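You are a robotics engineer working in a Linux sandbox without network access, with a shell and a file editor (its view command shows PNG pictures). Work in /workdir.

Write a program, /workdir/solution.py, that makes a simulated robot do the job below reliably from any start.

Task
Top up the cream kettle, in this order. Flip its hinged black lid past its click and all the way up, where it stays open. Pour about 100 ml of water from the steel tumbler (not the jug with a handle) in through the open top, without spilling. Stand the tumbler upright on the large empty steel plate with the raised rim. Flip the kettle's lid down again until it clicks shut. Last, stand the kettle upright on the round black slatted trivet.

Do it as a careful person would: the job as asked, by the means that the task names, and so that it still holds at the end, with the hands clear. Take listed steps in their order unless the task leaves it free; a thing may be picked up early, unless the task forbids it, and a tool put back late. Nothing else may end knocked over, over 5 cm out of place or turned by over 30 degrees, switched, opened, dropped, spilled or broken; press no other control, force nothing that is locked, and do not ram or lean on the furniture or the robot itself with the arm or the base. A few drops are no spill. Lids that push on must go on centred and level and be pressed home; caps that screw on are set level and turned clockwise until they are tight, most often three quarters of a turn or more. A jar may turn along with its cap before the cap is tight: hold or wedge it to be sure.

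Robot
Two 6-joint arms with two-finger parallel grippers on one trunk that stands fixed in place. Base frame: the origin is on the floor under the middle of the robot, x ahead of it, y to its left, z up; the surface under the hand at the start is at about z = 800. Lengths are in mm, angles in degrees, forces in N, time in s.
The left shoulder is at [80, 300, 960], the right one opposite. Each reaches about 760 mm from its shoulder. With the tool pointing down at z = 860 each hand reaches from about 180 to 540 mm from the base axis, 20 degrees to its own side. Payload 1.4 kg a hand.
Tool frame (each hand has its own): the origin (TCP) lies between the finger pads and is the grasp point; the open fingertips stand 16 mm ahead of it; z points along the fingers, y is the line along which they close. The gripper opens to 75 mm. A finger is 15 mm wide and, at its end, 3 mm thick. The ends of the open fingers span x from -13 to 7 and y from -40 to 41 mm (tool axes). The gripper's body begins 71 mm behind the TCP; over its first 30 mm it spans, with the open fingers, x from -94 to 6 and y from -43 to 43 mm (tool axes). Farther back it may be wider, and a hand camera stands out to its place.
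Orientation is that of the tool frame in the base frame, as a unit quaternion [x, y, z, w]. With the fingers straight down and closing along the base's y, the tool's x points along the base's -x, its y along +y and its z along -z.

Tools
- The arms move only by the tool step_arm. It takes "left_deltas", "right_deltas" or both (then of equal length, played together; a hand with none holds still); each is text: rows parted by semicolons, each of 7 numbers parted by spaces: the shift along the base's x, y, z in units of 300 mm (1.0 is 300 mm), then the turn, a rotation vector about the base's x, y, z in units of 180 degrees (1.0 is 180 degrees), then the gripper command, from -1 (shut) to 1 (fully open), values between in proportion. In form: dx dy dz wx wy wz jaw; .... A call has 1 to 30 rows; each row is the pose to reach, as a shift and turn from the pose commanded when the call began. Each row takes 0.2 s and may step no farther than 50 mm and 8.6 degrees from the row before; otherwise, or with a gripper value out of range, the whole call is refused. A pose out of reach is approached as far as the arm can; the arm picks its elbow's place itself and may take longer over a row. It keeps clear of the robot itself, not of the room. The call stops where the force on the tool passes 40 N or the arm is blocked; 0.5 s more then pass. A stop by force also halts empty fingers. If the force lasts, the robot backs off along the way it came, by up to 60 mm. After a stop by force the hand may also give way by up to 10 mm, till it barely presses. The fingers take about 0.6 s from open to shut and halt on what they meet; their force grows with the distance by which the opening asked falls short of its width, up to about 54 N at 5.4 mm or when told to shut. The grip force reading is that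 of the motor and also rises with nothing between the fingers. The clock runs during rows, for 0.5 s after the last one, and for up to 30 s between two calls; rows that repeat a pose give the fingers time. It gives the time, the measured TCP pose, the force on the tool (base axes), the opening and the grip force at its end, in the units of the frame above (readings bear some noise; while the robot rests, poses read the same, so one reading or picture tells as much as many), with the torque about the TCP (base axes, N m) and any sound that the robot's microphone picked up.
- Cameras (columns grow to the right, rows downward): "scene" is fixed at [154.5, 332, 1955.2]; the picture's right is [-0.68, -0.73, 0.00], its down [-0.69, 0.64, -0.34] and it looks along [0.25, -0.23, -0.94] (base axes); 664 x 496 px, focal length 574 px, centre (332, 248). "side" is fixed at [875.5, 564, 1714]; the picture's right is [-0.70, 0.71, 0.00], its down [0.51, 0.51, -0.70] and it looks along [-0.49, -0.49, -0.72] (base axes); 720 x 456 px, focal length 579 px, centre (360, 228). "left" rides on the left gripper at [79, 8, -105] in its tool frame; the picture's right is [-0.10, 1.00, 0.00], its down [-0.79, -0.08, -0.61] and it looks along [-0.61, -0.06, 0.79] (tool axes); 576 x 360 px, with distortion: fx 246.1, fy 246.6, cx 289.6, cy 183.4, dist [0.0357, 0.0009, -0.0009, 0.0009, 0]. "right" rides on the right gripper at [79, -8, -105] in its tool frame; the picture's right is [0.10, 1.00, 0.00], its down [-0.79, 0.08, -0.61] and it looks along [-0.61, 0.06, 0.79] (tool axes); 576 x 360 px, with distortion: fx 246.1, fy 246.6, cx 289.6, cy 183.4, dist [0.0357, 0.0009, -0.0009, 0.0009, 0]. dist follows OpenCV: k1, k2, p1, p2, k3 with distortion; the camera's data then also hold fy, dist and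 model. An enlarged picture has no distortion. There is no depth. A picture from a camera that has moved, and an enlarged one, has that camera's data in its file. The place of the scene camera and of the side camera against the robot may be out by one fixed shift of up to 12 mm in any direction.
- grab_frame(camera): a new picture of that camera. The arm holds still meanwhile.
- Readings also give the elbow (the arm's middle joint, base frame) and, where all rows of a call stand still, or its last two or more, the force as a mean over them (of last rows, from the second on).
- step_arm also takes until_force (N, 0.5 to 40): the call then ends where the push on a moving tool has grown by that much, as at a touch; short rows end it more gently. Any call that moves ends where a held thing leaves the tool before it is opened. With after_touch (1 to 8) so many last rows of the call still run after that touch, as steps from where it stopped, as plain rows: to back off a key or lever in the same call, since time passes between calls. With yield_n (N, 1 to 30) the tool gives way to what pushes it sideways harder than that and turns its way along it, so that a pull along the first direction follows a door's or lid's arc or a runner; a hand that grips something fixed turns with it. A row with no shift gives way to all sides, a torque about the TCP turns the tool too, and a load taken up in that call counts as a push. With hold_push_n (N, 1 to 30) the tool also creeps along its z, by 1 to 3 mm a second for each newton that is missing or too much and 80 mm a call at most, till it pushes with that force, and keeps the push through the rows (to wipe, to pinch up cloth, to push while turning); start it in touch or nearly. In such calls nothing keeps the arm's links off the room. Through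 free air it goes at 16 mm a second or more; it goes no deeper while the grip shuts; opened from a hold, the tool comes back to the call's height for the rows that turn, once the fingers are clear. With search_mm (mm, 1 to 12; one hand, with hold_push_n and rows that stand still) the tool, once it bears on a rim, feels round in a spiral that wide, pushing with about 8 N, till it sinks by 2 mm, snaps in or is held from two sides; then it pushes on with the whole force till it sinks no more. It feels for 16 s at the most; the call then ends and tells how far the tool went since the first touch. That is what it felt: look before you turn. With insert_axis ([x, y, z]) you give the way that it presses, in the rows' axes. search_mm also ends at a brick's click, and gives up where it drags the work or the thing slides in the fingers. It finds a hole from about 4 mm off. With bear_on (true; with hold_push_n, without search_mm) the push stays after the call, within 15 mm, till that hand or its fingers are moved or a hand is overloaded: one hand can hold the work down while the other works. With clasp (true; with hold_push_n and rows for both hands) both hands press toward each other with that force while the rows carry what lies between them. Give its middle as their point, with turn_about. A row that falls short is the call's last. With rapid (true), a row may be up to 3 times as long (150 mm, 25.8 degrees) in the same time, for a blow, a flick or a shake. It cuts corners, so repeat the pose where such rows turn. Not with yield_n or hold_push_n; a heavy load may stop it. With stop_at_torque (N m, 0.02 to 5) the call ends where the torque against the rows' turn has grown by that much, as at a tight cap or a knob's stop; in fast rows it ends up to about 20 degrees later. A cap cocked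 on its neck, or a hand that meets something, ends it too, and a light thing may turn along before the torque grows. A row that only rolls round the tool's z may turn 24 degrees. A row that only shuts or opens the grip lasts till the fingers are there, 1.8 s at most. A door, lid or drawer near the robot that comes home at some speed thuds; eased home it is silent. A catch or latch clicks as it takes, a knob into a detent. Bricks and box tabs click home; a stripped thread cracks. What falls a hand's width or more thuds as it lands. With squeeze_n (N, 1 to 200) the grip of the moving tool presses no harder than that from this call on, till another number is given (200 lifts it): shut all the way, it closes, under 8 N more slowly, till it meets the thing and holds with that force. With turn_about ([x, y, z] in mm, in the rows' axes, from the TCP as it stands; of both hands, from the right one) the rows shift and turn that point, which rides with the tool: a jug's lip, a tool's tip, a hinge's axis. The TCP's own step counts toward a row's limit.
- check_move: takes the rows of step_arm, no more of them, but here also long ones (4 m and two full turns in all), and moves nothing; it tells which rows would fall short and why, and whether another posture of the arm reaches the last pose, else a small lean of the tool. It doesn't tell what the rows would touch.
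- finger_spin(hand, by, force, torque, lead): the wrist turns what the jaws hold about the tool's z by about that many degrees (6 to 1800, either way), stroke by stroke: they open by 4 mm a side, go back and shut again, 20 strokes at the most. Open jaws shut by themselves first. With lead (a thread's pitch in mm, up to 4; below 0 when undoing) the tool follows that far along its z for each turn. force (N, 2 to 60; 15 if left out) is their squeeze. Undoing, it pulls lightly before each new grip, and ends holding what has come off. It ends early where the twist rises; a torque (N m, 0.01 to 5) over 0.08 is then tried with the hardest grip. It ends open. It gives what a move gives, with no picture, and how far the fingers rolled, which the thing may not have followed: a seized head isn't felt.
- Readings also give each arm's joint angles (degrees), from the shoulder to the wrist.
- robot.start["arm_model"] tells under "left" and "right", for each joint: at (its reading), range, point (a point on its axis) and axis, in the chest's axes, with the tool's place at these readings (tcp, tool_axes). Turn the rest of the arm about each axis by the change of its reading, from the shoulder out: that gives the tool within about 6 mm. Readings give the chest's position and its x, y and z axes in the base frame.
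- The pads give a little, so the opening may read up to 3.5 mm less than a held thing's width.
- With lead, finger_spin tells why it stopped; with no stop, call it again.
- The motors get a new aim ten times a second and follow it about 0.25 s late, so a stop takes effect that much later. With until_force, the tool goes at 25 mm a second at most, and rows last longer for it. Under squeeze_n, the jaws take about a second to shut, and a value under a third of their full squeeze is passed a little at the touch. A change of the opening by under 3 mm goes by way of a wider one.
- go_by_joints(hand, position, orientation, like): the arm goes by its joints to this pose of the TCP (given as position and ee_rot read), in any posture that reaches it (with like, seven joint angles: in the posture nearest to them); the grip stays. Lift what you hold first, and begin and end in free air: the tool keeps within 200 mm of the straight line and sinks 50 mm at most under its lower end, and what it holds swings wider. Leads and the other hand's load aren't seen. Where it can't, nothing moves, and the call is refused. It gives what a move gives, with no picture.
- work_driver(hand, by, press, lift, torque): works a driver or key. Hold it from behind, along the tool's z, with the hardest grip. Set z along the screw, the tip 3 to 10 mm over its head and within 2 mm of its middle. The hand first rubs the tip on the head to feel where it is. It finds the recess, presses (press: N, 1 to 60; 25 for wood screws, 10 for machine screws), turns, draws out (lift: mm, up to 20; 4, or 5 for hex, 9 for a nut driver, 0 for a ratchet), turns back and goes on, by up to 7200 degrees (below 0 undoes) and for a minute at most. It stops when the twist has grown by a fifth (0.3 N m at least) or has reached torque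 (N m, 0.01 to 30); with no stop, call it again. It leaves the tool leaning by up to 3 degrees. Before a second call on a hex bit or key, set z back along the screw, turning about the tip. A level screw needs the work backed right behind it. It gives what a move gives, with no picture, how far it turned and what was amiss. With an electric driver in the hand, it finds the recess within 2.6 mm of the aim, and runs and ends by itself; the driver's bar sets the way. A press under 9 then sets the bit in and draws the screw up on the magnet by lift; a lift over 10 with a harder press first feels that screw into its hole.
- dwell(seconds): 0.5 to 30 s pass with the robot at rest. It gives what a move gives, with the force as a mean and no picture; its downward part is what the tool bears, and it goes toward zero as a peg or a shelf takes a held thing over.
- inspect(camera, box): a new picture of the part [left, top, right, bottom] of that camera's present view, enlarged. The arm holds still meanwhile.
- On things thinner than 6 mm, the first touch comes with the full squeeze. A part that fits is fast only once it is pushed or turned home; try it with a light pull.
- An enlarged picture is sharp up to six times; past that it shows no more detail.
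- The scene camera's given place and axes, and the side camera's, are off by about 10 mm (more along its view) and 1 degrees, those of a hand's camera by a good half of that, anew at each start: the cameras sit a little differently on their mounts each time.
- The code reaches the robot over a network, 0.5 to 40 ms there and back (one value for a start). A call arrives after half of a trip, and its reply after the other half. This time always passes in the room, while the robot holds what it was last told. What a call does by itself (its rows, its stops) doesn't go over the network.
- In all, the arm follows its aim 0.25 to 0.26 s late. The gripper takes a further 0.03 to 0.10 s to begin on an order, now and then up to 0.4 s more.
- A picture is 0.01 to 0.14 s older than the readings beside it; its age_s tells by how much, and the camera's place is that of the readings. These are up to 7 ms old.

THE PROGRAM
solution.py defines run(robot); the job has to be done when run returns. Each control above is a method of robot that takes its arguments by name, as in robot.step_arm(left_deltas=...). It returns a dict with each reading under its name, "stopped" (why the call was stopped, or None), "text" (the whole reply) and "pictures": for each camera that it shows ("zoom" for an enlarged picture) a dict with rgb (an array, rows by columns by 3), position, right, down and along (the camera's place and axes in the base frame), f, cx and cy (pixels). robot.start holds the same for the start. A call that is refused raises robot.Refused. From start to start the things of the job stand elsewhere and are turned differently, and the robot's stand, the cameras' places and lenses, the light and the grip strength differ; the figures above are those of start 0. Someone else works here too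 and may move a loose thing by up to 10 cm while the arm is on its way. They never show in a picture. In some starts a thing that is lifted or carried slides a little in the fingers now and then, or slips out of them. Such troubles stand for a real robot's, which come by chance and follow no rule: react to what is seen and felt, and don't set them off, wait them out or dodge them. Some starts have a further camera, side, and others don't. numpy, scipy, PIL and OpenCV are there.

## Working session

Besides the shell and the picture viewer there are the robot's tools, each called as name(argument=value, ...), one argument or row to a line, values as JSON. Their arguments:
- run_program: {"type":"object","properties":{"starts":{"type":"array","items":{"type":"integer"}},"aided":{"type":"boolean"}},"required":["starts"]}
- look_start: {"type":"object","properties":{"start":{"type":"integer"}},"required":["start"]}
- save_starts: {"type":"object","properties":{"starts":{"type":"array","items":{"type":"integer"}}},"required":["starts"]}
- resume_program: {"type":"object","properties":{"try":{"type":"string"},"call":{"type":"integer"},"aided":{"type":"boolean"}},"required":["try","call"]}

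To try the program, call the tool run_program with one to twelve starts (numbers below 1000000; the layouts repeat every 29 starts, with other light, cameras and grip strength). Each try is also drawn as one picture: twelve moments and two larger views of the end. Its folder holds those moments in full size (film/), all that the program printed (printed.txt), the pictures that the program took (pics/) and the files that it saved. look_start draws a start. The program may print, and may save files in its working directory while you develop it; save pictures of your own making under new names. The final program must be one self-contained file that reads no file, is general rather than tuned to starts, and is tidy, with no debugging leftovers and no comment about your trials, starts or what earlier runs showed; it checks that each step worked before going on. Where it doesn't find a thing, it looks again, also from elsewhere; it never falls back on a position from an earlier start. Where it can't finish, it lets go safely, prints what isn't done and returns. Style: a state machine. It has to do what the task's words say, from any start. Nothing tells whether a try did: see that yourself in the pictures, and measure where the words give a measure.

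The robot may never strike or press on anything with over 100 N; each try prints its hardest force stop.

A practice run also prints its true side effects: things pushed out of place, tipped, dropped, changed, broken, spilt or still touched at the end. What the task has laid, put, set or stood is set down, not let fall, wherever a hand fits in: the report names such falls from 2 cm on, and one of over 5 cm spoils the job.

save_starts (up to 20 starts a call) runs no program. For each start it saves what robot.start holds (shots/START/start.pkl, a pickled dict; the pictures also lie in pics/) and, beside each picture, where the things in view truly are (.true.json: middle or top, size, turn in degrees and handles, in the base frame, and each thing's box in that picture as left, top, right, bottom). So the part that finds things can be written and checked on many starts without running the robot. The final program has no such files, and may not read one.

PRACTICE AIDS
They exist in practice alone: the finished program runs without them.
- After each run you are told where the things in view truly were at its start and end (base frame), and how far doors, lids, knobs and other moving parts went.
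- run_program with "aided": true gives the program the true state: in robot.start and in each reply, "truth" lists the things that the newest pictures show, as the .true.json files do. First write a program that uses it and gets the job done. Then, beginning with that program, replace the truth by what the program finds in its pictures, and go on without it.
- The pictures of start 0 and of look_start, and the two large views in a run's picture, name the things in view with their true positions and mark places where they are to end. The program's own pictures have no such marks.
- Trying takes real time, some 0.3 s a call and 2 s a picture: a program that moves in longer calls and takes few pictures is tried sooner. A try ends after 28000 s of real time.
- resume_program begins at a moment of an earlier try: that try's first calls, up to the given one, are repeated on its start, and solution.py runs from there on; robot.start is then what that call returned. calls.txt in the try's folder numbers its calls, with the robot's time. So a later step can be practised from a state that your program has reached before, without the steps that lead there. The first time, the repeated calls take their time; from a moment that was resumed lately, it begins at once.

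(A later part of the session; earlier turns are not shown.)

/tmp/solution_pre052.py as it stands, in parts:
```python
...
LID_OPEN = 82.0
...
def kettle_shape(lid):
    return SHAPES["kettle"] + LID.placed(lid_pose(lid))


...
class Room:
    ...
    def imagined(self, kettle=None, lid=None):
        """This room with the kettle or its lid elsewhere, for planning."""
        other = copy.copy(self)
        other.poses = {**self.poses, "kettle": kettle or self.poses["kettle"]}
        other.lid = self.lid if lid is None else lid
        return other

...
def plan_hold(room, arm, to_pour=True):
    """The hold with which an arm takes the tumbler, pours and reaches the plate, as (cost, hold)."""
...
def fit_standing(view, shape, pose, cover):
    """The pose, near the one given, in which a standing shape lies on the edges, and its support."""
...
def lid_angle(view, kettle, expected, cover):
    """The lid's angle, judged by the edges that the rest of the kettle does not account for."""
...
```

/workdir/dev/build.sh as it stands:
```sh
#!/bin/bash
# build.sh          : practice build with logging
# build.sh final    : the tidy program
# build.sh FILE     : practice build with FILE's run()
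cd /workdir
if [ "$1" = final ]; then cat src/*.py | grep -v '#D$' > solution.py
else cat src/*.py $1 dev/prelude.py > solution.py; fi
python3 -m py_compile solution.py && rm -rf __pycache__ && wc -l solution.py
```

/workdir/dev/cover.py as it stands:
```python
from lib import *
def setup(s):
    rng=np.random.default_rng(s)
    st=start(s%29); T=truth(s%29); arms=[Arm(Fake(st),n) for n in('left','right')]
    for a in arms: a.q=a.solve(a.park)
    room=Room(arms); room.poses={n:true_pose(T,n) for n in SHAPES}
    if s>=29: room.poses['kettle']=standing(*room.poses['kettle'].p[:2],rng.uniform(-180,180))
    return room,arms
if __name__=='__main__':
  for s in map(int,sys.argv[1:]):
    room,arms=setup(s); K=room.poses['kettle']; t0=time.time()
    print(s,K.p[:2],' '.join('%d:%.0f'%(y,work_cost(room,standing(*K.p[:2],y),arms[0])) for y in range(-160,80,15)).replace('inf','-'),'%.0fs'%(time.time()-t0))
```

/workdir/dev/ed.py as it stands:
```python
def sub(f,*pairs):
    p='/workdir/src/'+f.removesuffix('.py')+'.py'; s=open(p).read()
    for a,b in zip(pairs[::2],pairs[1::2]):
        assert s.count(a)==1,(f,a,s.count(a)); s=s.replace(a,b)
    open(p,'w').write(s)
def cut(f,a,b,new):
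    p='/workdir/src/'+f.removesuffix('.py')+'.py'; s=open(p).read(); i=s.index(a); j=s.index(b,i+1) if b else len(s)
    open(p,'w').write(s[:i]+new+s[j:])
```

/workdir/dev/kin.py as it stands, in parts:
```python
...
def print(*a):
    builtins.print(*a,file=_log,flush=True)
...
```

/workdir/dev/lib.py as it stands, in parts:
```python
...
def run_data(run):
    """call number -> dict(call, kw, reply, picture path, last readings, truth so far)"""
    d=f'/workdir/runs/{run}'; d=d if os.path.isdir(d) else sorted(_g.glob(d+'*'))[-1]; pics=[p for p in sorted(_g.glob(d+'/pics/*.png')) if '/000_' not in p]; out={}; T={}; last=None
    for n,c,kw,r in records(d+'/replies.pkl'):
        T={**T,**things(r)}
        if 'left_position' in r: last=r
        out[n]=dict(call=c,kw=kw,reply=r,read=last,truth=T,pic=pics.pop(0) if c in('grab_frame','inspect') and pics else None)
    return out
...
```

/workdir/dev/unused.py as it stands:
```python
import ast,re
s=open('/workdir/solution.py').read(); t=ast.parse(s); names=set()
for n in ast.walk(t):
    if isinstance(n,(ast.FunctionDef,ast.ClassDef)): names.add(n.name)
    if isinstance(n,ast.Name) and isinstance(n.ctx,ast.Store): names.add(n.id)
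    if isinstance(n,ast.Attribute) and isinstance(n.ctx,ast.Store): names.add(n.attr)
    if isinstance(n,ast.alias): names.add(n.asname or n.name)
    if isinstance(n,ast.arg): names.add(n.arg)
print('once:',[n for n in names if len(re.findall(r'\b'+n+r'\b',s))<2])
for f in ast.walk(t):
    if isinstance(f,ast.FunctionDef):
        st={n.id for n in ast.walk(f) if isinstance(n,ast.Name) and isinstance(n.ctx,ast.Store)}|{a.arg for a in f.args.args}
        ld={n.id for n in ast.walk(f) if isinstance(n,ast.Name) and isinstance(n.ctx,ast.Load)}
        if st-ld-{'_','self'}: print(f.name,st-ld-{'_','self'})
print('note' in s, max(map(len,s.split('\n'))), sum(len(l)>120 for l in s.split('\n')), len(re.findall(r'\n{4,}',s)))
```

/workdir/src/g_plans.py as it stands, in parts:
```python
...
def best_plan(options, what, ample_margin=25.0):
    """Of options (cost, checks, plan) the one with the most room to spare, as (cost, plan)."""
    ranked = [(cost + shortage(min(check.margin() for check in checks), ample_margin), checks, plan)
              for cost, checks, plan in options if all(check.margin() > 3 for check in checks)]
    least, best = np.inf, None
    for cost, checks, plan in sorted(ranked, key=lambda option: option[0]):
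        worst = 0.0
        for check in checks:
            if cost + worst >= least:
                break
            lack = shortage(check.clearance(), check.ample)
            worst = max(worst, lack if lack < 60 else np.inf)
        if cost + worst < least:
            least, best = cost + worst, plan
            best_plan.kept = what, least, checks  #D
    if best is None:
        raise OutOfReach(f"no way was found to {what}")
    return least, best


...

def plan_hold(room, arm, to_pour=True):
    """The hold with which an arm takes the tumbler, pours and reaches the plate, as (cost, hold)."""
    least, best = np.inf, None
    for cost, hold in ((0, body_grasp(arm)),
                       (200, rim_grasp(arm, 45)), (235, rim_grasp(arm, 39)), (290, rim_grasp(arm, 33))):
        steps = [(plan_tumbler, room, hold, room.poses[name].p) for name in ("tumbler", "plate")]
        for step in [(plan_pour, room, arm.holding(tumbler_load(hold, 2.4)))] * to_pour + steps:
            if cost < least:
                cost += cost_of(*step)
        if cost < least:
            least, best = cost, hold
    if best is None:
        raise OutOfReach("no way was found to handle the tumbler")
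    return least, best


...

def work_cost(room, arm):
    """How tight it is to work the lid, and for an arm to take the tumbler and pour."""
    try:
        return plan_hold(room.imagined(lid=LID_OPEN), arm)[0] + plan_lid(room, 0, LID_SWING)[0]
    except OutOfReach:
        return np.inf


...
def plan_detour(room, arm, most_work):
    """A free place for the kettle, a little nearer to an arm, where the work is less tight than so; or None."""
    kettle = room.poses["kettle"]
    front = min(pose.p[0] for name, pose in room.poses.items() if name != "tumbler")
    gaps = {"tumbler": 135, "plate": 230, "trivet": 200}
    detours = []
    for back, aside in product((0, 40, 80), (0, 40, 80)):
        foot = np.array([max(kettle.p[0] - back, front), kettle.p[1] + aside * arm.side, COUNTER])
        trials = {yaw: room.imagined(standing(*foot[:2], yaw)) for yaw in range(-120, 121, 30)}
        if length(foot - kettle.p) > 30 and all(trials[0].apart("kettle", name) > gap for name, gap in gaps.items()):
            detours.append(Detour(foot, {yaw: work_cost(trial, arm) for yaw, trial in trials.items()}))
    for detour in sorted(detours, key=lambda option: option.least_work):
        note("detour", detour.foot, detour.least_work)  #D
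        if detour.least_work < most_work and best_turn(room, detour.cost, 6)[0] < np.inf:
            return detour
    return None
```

```bash
cd /workdir && pkill -f dry.py; dev/lg 052_start2913 | grep -B22 -A28 TROUBLE | cut -c1-120; ls runs/052_start2913 runs/052_start2913/pics | tail -70 | tr '\n' ' '; grep -n "def fit_kettle" -A45 src/h_search.py
```

```text
[116 270s] plan swing the lid right 0 margin 26 clear 25
[118 276s] measure kettle [501.8 -83.1 800. -80. 0. ] lid 82.0 sup 0.85 share 1.0 TRUE None
[120 280s] measure kettle [501.7 -83.1 800. -80.1 0. ] lid 82.0 sup 0.85 share 1.0 TRUE None
[121 280s] turned [64.2] 0.73 [-1.2 0.3 -0.5]
[121 280s] sight right kettle [-1.6 -1.1 -0.5] [64.2]
[125 288s] at kettle [501.8 -83.2 800. -80.1 0. ] TRUE None
[126 292s] gripped kettle [501.8 -83.2 800. -80.1 0. ] TRUE None
[128 299s] shut kettle [501.8 -83.2 800. -80.1 0. ] click TRUE None
[132 304s] let go kettle [501.8 -83.2 800. -80.1 0. ] TRUE None
[132 304s] ===== assess
[134 308s] measure kettle [501.9 -83.5 800. -79.8 0. ] lid 0.0 sup 0.77 share 1.0 TRUE None
[135 308s] measure tumbler [492.5 414. 805. 15.2 0. ] lid 0.0 sup 0.96 share 1.0 TRUE None
[136 308s] measure plate [495.8 415.6 800. -0.6 0. ] lid 0.0 sup 0.9 share 1.0 TRUE None
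[137 308s] measure trivet [ 495.3 -336.3 800. 16.7 0. ] lid 0.0 sup 0.9 share 0.92 TRUE None
[138 308s] edge [-1. -0. -0.] [-1.3 0.3]
[138 308s] edge [-0. -1. -0.] [2.9 6.4]
[138 308s] weak side [0. 0. 0.]
[138 308s] carry cost 110.89 turn 42
[138 308s] ===== turn_kettle
[138 308s] plan turn the kettle left 0 margin 34 clear 23
[140 324s] measure kettle [501.9 -83.4 800. -79.8 0. ] lid 0.0 sup 0.77 share 0.9 TRUE None
[142 327s] measure kettle [502.3 -82.5 800. -77. 0. ] lid 82.0 sup 0.5 share 0.67 TRUE None
[142 327s] TROUBLE the kettle is not seen where it was
[142 327s] ===== recover
[143 327s] measure kettle [502.2 -82.5 800. -77. 0. ] lid 82.0 sup 0.51 share 0.7 TRUE None
[145 327s] measure kettle [502.2 -82.5 800. -77.2 0. ] lid 82.0 sup 0.51 share 0.69 TRUE None
[146 327s] lean 5.49 0.01
[146 327s] measure kettle [716.7 112.1 800. 87.5 0. ] lid 0.0 sup 0.32 share 1.0 TRUE None
[147 327s] lean 3.16 -0.03
[147 327s] measure kettle [512.5 385.4 800. 3.7 0. ] lid 0.0 sup 0.31 share 0.96 TRUE None
[148 327s] measure tumbler [492.5 414. 805. 15.1 0. ] lid 82.0 sup 0.96 share 1.0 TRUE None
[149 327s] measure plate [495.8 415.6 800. -0.7 0. ] lid 82.0 sup 0.89 share 1.0 TRUE None
[150 327s] measure trivet [ 495.4 -336.3 800. 16.7 0. ] lid 82.0 sup 0.9 share 0.75 TRUE None
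[150 327s] ===== assess
[152 358s] lean 1.31 -0.13
[152 358s] measure kettle [501.9 -83.4 800. -79.8 0. ] lid 0.0 sup 0.78 share 1.0 TRUE None
[153 358s] measure tumbler [492.5 414. 805. 14.9 0. ] lid 0.0 sup 0.95 share 1.0 TRUE None
[154 358s] measure plate [495.8 415.6 800. -1.1 0. ] lid 0.0 sup 0.89 share 1.0 TRUE None
[155 358s] measure trivet [ 495.3 -336.3 800. 16.7 0. ] lid 0.0 sup 0.9 share 0.92 TRUE None
[156 358s] edge [-1. -0. -0.] [-0.8 2.9]
[156 358s] edge [-0. -1. -0.] [3.8 7.5]
[156 358s] weak side [0. 0. 0.]
[156 358s] carry cost 110.87 turn 42
[156 358s] ===== turn_kettle
[156 358s] plan turn the kettle left 0 margin 35 clear 23
[158 374s] measure kettle [501.9 -83.6 800. -79.9 0. ] lid 0.0 sup 0.76 share 0.9 TRUE None
[160 378s] measure kettle [502.3 -82.5 800. -77. 0. ] lid 82.0 sup 0.54 share 0.67 TRUE None
[161 378s] turned [73.9] 0.7 [-0.1 -0.1 -0.7]
[161 378s] sight left kettle [ 0.1 -0.6 1.6] [73.9]
[165 386s] at kettle [501.9 -83.4 800. -79.8 0. ] TRUE None
[166 387s] gripped kettle [501.9 -83.4 800. -79.8 0. ] TRUE None
168_zoom.json 168_zoom.png 169_zoom.json 169_zoom.png 170_scene.json 170_scene.png 171_zoom.json 171_zoom.png 172_zoom.json 172_zoom.png 173_zoom.json 173_zoom.png 174_zoom.json 174_zoom.png 176_zoom.json 176_zoom.png 177_zoom.json 177_zoom.png 179_zoom.json 179_zoom.png 180_zoom.json 180_zoom.png 181_zoom.json 181_zoom.png 182_zoom.json 182_zoom.png 183_zoom.json 183_zoom.png 186_zoom.json 186_zoom.png 188_zoom.json 188_zoom.png 189_zoom.json 189_zoom.png 202_zoom.json 202_zoom.png 203_zoom.json 203_zoom.png 204_zoom.json 204_zoom.png 205_zoom.json 205_zoom.png 206_zoom.json 206_zoom.png 209_zoom.json 209_zoom.png 211_zoom.json 211_zoom.png 212_zoom.json 212_zoom.png 218_zoom.json 218_zoom.png 219_zoom.json 219_zoom.png 224_zoom.json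 224_zoom.png 225_zoom.json 225_zoom.png 226_zoom.json 226_zoom.png 231_zoom.json 231_zoom.png 233_zoom.json 233_zoom.png 234_zoom.json 234_zoom.png 235_zoom.json 235_zoom.png 236_zoom.json 236_zoom.png 141:def fit_kettle(view, pose, lid, cover, any_turn):
142-    """The kettle's pose, its support and its lid's angle."""
143-    def refit(pose, lid):
144-        pose, _ = fit_standing(view, kettle_shape(lid), pose, cover)
145-        lid = lid_angle(view, pose, lid, cover)
146-        return (*fit_standing(view, kettle_shape(lid), pose, cover), lid)
147-
148-    best = refit(pose, lid)
149-    if any_turn and best[1] < 0.78:
150-        ways = [(best[0].turned(yaw * Z), angle) for yaw in range(0, 360, 5) for angle in (0.0, LID_OPEN)]
151-        other = refit(*ways[likeliest(view, [kettle_shape(angle).placed(way) for way, angle in ways], cover, 2.5)])
152-        if other[1] > best[1] + 0.05:
153-            best = other
154-    leaning, support = fit_leaning(view, kettle_shape(lid), best[0], cover)
155-    note("lean", leaning.tilt, support - best[1]) if leaning.tilt > 1 else None  #D
156-    if leaning.tilt > UPRIGHT and support > best[1] + 0.04:
157-        return leaning, support, lid_angle(view, leaning, lid, cover)
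158-    return best
159-
160-
161-def hanging_feet(view, trivet, cover, sides):
162-    """The directions of those of the trivet's feet that stand on or beyond the counter's edge on some sides."""
163-    feet, field = [heading(trivet.yaw + angle) for angle in TRIVET_FEET], view.edge_field(1.0)
164-    hidden = cv2.convexHull(view.project(cover.points).astype(np.int32))
165-    for thickness in (cv2.FILLED, 15):
166-        cv2.drawContours(field, [hidden], 0, (0, 0), thickness)
167-    for outward in sides:
168-        foot, along = max(feet, key=lambda foot: foot @ outward), np.cross(Z, outward)
169-        insets = np.arange(45, TRIVET_FOOT_RADIUS * foot @ outward + 2, 0.5)[:, None, None] * outward
170-        scores = []
171-        for side in (1, -1):
172-            uv = view.project(trivet.p + insets + np.arange(80, 125, 2)[:, None] * side * along)
173-            du, dv = unit(uv[0, -1] - uv[0, 0])
174-            scores.append((sample(field, uv) @ (dv * dv - du * du, -2 * du * dv)).mean(1).max())
175-        note("edge", outward, np.array(scores) * 100)  #D
176-        if max(scores) > 0.35:
177-            yield foot
178-
179-
```

```bash
cd /workdir/dev && (V=1 timeout 570 ./py -u dry.py 1 8 2>&1 | while read l; do echo "$(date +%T) $l"; done)
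```

```text
07:24:00 work cost 136.1919346857246 turn 216
07:26:52 detour [466.9 -24.6 800. ] 87.9706982243376
07:26:52 detour [474.6 -24.6 800. ] 88.73332165184962
07:26:52 detour [514.6 -24.6 800. ] 88.96717238269909
07:26:52 detour [514.6 -64.6 800. ] 89.31090567234538
07:26:52 detour [474.6 -64.6 800. ] 89.54823983596847
07:26:52 detour [466.9 -64.6 800. ] 89.71605887198417
07:26:52 detour [ 474.6 -104.6  800. ] 89.93282028577588
07:26:52 detour [ 466.9 -104.6  800. ] 90.04535217523764
07:28:08 work cost 132.63093240675613 turn 144
07:31:07 detour [466.9 -24.6 800. ] 87.97069822433755
07:31:07 detour [474.6 -24.6 800. ] 88.73332165184962
07:31:07 detour [514.6 -24.6 800. ] 88.9671723826992
07:31:07 detour [514.6 -64.6 800. ] 89.31090567234526
07:31:07 detour [474.6 -64.6 800. ] 89.54823983596846
07:31:07 detour [466.9 -64.6 800. ] 89.71605887198417
07:31:07 detour [ 474.6 -104.6  800. ] 89.93282028577588
07:31:07 detour [ 466.9 -104.6  800. ] 90.04535217523758
```

```bash
cd /workdir/dev && grep -n "def lid_angle" -B12 -A16 ../src/h_search.py; ls ../runs/052_start2913/ | head -20; ./py -c "
from lib import *
D=run_data('052_start2913'); print(D[142]['pic'],D[140]['pic'])
a=cv2.imread(D[140]['pic']); b=cv2.imread(D[142]['pic']); cv2.imwrite('/tmp/a.png',np.hstack([a,b]))"
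```

```text
111-    note("pinched", x); note_fit("load", [(view, shape.placed(lying(x)), cover)])  #D
112-    return lying(x), max(-x[:3] @ up, length(x[3:])), support[0]
113-
114-
115-def fit_swivelled(view, shape, pose, pivot, cover):
116-    """The pose of a kettle whose spout may have sunk about a pivot on its handle, and its support."""
117-    ways = [pose.turned(-angle * pose.R[:, 1], pivot) for angle in range(0, 49, 3)]
118-    way = ways[likeliest(view, [shape.placed(way) for way in ways], cover, 5)]
119-    motion, support = fit_freely(view, shape.placed(way), cover, pivot, 5.0, 3.0)
120-    return motion @ way, support
121-
122-
123:def lid_angle(view, kettle, expected, cover):
124-    """The lid's angle, judged by the edges that the rest of the kettle does not account for."""
125-    body = SHAPES["kettle"].placed(kettle)
126-    scale = view.scale(kettle(HINGE))
127-    field, taken = view.edge_field(scale), cKDTree(Outline(view.unhidden(), body, 1200).uv)
128-
129-    def evidence(angle):
130-        line = Outline(view, LID.placed(kettle @ lid_pose(angle)), 500, cover + body)
131-        line.keep(taken.query(line.uv)[0] > 4 * scale)
132-        if len(line) < 20:
133-            return 0.0
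134-        seen = line.agreement(field, line.uv + scale * grid(1.5, 1.5)[:, None, :2]).max()
135-        return seen * len(line) / (len(line) + 15) + 0.1 * (angle in (0, LID_OPEN))
136-
137-    scores = {angle: evidence(angle) for angle in np.arange(0.0, LID_OPEN + 1, 2)}
138-    return max(scores, key=scores.get) if max(scores.values()) > 0.25 else expected
139-
calls.txt
f006_mount0.png
f010_mount0.png
f012_kettle0.png
f013_tumbler0.png
f014_plate0.png
f015_trivet0.png
f017_camera0.png
f019_camera0.png
f021_camera0.png
f023_kettle0.png
f025_camera0.png
f027_camera0.png
f029_camera0.png
f031_kettle0.png
f032_kettle0.png
f033_tumbler0.png
f034_plate0.png
f035_trivet0.png
f037_kettle0.png
/workdir/runs/052_start2913/pics/168_zoom.png /workdir/runs/052_start2913/pics/166_zoom.png
```

View /tmp/a.png

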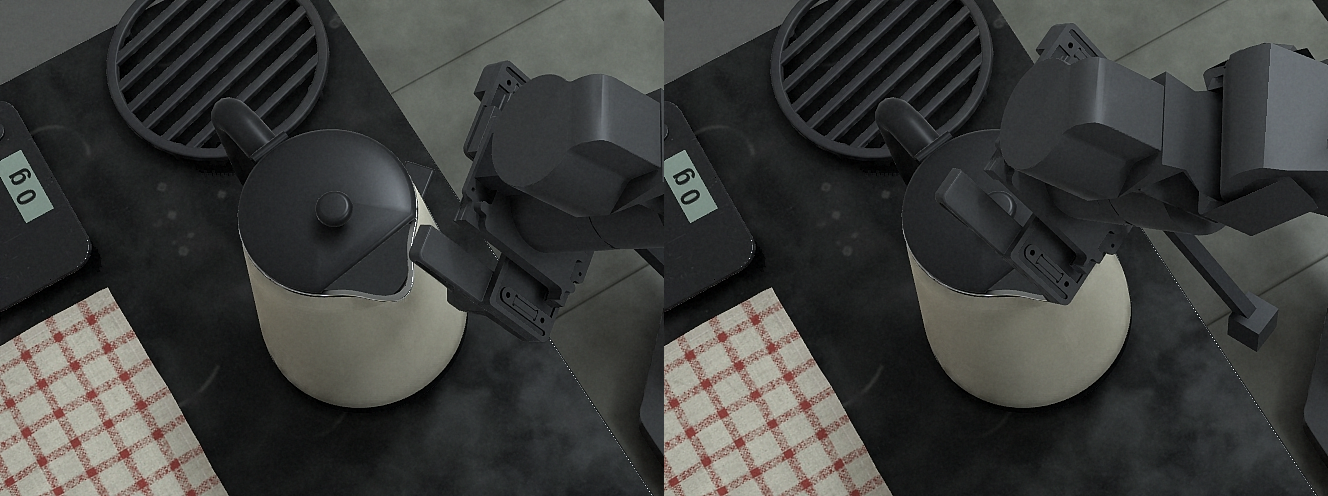

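```bash
cd /workdir/dev && cp -r ../src /tmp/src_052 && cat > /tmp/e3.py <<'EOF'
from ed import *
sub('h_search','''        pose, _ = fit_standing(view, kettle_shape(lid), pose, cover)
        lid = lid_angle(view, pose, lid, cover)
        return (*fit_standing(view, kettle_shape(lid), pose, cover), lid)
''','''        pose, support = fit_standing(view, kettle_shape(lid), pose, cover)
        angle = lid_angle(view, pose, lid, cover)
        swung = *fit_standing(view, kettle_shape(angle), pose, cover), angle
        return swung if swung[1] > support - 0.1 else (pose, support, lid)
''')
sub('g_plans','''def plan_hold(room, arm, to_pour=True):''','''def plan_hold(room, arm, to_pour=True, most_cost=np.inf):''',
'''    least, best = np.inf, None
    for cost, hold in''','''    least, best = most_cost, None
    for cost, hold in''',
'''def work_cost(room, arm):''','''def work_cost(room, arm, most_cost=np.inf):''',
'''plan_hold(room.imagined(lid=LID_OPEN), arm)[0]''','''plan_hold(room.imagined(lid=LID_OPEN), arm, most_cost=most_cost)[0]''',
'''{yaw: work_cost(trial, arm) for''','''{yaw: work_cost(trial, arm, most_work) for''')
EOF
./py /tmp/e3.py; ls *.py; cat prelude.py | head -90
```

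```text
again.py
common.py
cover.py
dry.py
ed.py
hand_err.py
k1.py
kfit.py
kin.py
kp.py
lib.py
loads.py
looks.py
prelude.py
replay.py
shape_all.py
shape_f.py
shape_k.py
shape_k2.py
shape_stand.py
sheet.py
show.py
t_search.py
unused.py
view.py
vis0.py
x_carry.py
x_moved.py
x_short.py
import pickle as _pickle, time as _time
np.set_printoptions(precision=1, suppress=True, linewidth=200)
_LOG = open("log.txt", "w")
_STATE = dict(n=0, truth={}, time=0, rec=[])
_NAMES = {"tumbler": "steel tumbler", "plate": "rimmed steel plate"}
def note(*a):
    print(f"[{_STATE['n']} {_STATE['time']:.0f}s]", *[round(float(x), 2) if isinstance(x, (float, np.floating)) else x for x in a], file=_LOG, flush=True)
def note_move(arm, r):
    extra = {k: v for k, v in r.items() if k.split('_', 1)[-1] not in ('position', 'ee_rot', 'force', 'mean force', 'torque', 'finger_gap', 'gripper_force', 'joint angles', 'elbow') and not k.startswith('chest') and 'joints allow' not in k and k not in ('text', 'truth', 'pictures', 'time') and v is not None}
    p = arm.pose
    note("   mv", arm.name[0], p.p, "e", p.p - arm.aim.p, turn_of(p.R @ arm.aim.R.T), "F", np.array(r[arm.name + "_force"]), "gap", arm.gap, "w", arm.load.weight if arm.load else "", *(["!!", extra] if extra else []))
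    w = arm.load.weight if arm.load else 0
    _pickle.dump((arm.name, arm.solve(arm.command), arm.q, arm.joints(arm.aim), arm.lean, arm.sag(arm.q, 1.0) if arm.load else np.zeros(6), w), open("moves.pkl", "ab"))
def _true(name):
    T = _STATE["truth"]
    if _NAMES.get(name, name) not in T: return None
    t = T[_NAMES.get(name, name)]
    if name == "kettle" and "kettle lid" in T:
        l = T["kettle lid"]; yaw = t["yaw"]
        c = np.mean([np.array(p) - q * heading(yaw) for p, q in ((l["pivot"], 60.7), (t["handles"][0], 124.2), (t["centre"], 30.2))], 0)
        if abs(l["now"]) < 0.5 and l.get("handles"):
            K = np.array([[60.7, -0.1, 199.0], [124.2, -0.2, 113.0], [-13.9, -0.1, 222.0], [2.2, 0.5, 199.0], [60.6, 149.7, 199.0], [60.8, -149.9, 199.0]])
            P = np.array([l['pivot'], t['handles'][0], l['handles'][0], l['centre'], np.array(l['pivot']) + 150 * np.array(l['axis']), np.array(l['pivot']) - 150 * np.array(l['axis'])], float)
            c = P.mean(0) - Rotation.align_vectors(P - P.mean(0), K - K.mean(0))[0].as_matrix() @ K.mean(0)
        return np.array([c[0], c[1], t["foot_top_z"][0], yaw, t["tilt"], l["now"]])
    return np.array([*t["centre"][:2], t["foot_top_z"][0], t["yaw"], t["tilt"]])
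def note_pose(tag, name, pose, *a):
    note(tag, name, np.array([*pose.p, pose.yaw, pose.tilt]), *a, "TRUE", _true(name))
class _Robot:
    def __init__(s, r):
        s._r = r; s.start = r.start; s.Refused = r.Refused; s._keep("start", {}, r.start)
    def _keep(s, n, kw, r):
        if r.get("truth"):
            t = r["truth"]; _STATE["truth"].update({x["name"]: x for x in (t["things"] if isinstance(t, dict) else t)})
        _STATE["time"] = r.get("time", _STATE["time"])
        _pickle.dump((_STATE["n"], n, kw, {k: v for k, v in r.items() if k != "pictures"}), open("replies.pkl", "ab"))
    def __getattr__(s, n):
        def f(**kw):
            _STATE["n"] += 1; r = getattr(s._r, n)(**kw); s._keep(n, kw, r); return r
        return f
def note_fit(tag, terms):
    for k, (v, m, c) in enumerate(terms):
        im = (255 * (v.rgb / 255.) ** 0.7).astype(np.uint8)
        for u, w in Outline(v, m, 1000, c).uv: im[int(round(w)), int(round(u))] = (0, 255, 0)
        cv2.imwrite(f"f{_STATE['n']:03d}_{tag}{k}.png", im[:, :, ::-1])
_run = run
def run(robot):
    t = _time.process_time()
    try: _run(_Robot(robot))
    finally: note("END cpu", _time.process_time() - t)
def note_shot(job, tag, arm):
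    if not _STATE["truth"]: return
    cam = "side" if "side" in job.eyes.frames else "scene"
    v = job.eyes.picture(cam, job.eyes.frames[cam].pose, arm.pose.p + grid(110, 110))
    cv2.imwrite(f"f{_STATE['n']:03d}_shot_{tag}.png", (255 * (v.rgb / 255.) ** 0.7).astype(np.uint8)[:, :, ::-1])
```

```bash
cd /workdir && dev/lg 052 "END cpu" | paste - - ; dev/build.sh final && python3 dev/unused.py; cp solution.py /tmp/solution_053.py; python3 -c "
print([(s,s%29) for s in (31001, 31417, 40123, 51234, 62345, 73456, 84567, 95678, 106789, 217890, 328901, 439012)])"; grep -n -i -E "note|truth|debug|trial run|start [0-9]|open\(|pickle" solution.py
```

```text
## 052_start2909	[209 462s] END cpu 417.02
## 052_start2911	[188 411s] END cpu 291.7
## 052_start2912	[207 461s] END cpu 427.24
## 052_start2913	[205 459s] END cpu 359.63
## 052_start2920	[218 472s] END cpu 815.66
## 052_start2921	[172 362s] END cpu 185.42
## 052_start2926	[197 432s] END cpu 233.22
## 052_start2927	[233 534s] END cpu 962.76
## 052_start2928	[187 406s] END cpu 287.74
## 052_start2934	[239 544s] END cpu 565.3
2067 solution.py
once: ['__add__', '__len__', '__matmul__', '__call__']
False 120 0 0
[(31001, 0), (31417, 10), (40123, 16), (51234, 20), (62345, 24), (73456, 28), (84567, 3), (95678, 7), (106789, 11), (217890, 13), (328901, 12), (439012, 10)]
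```

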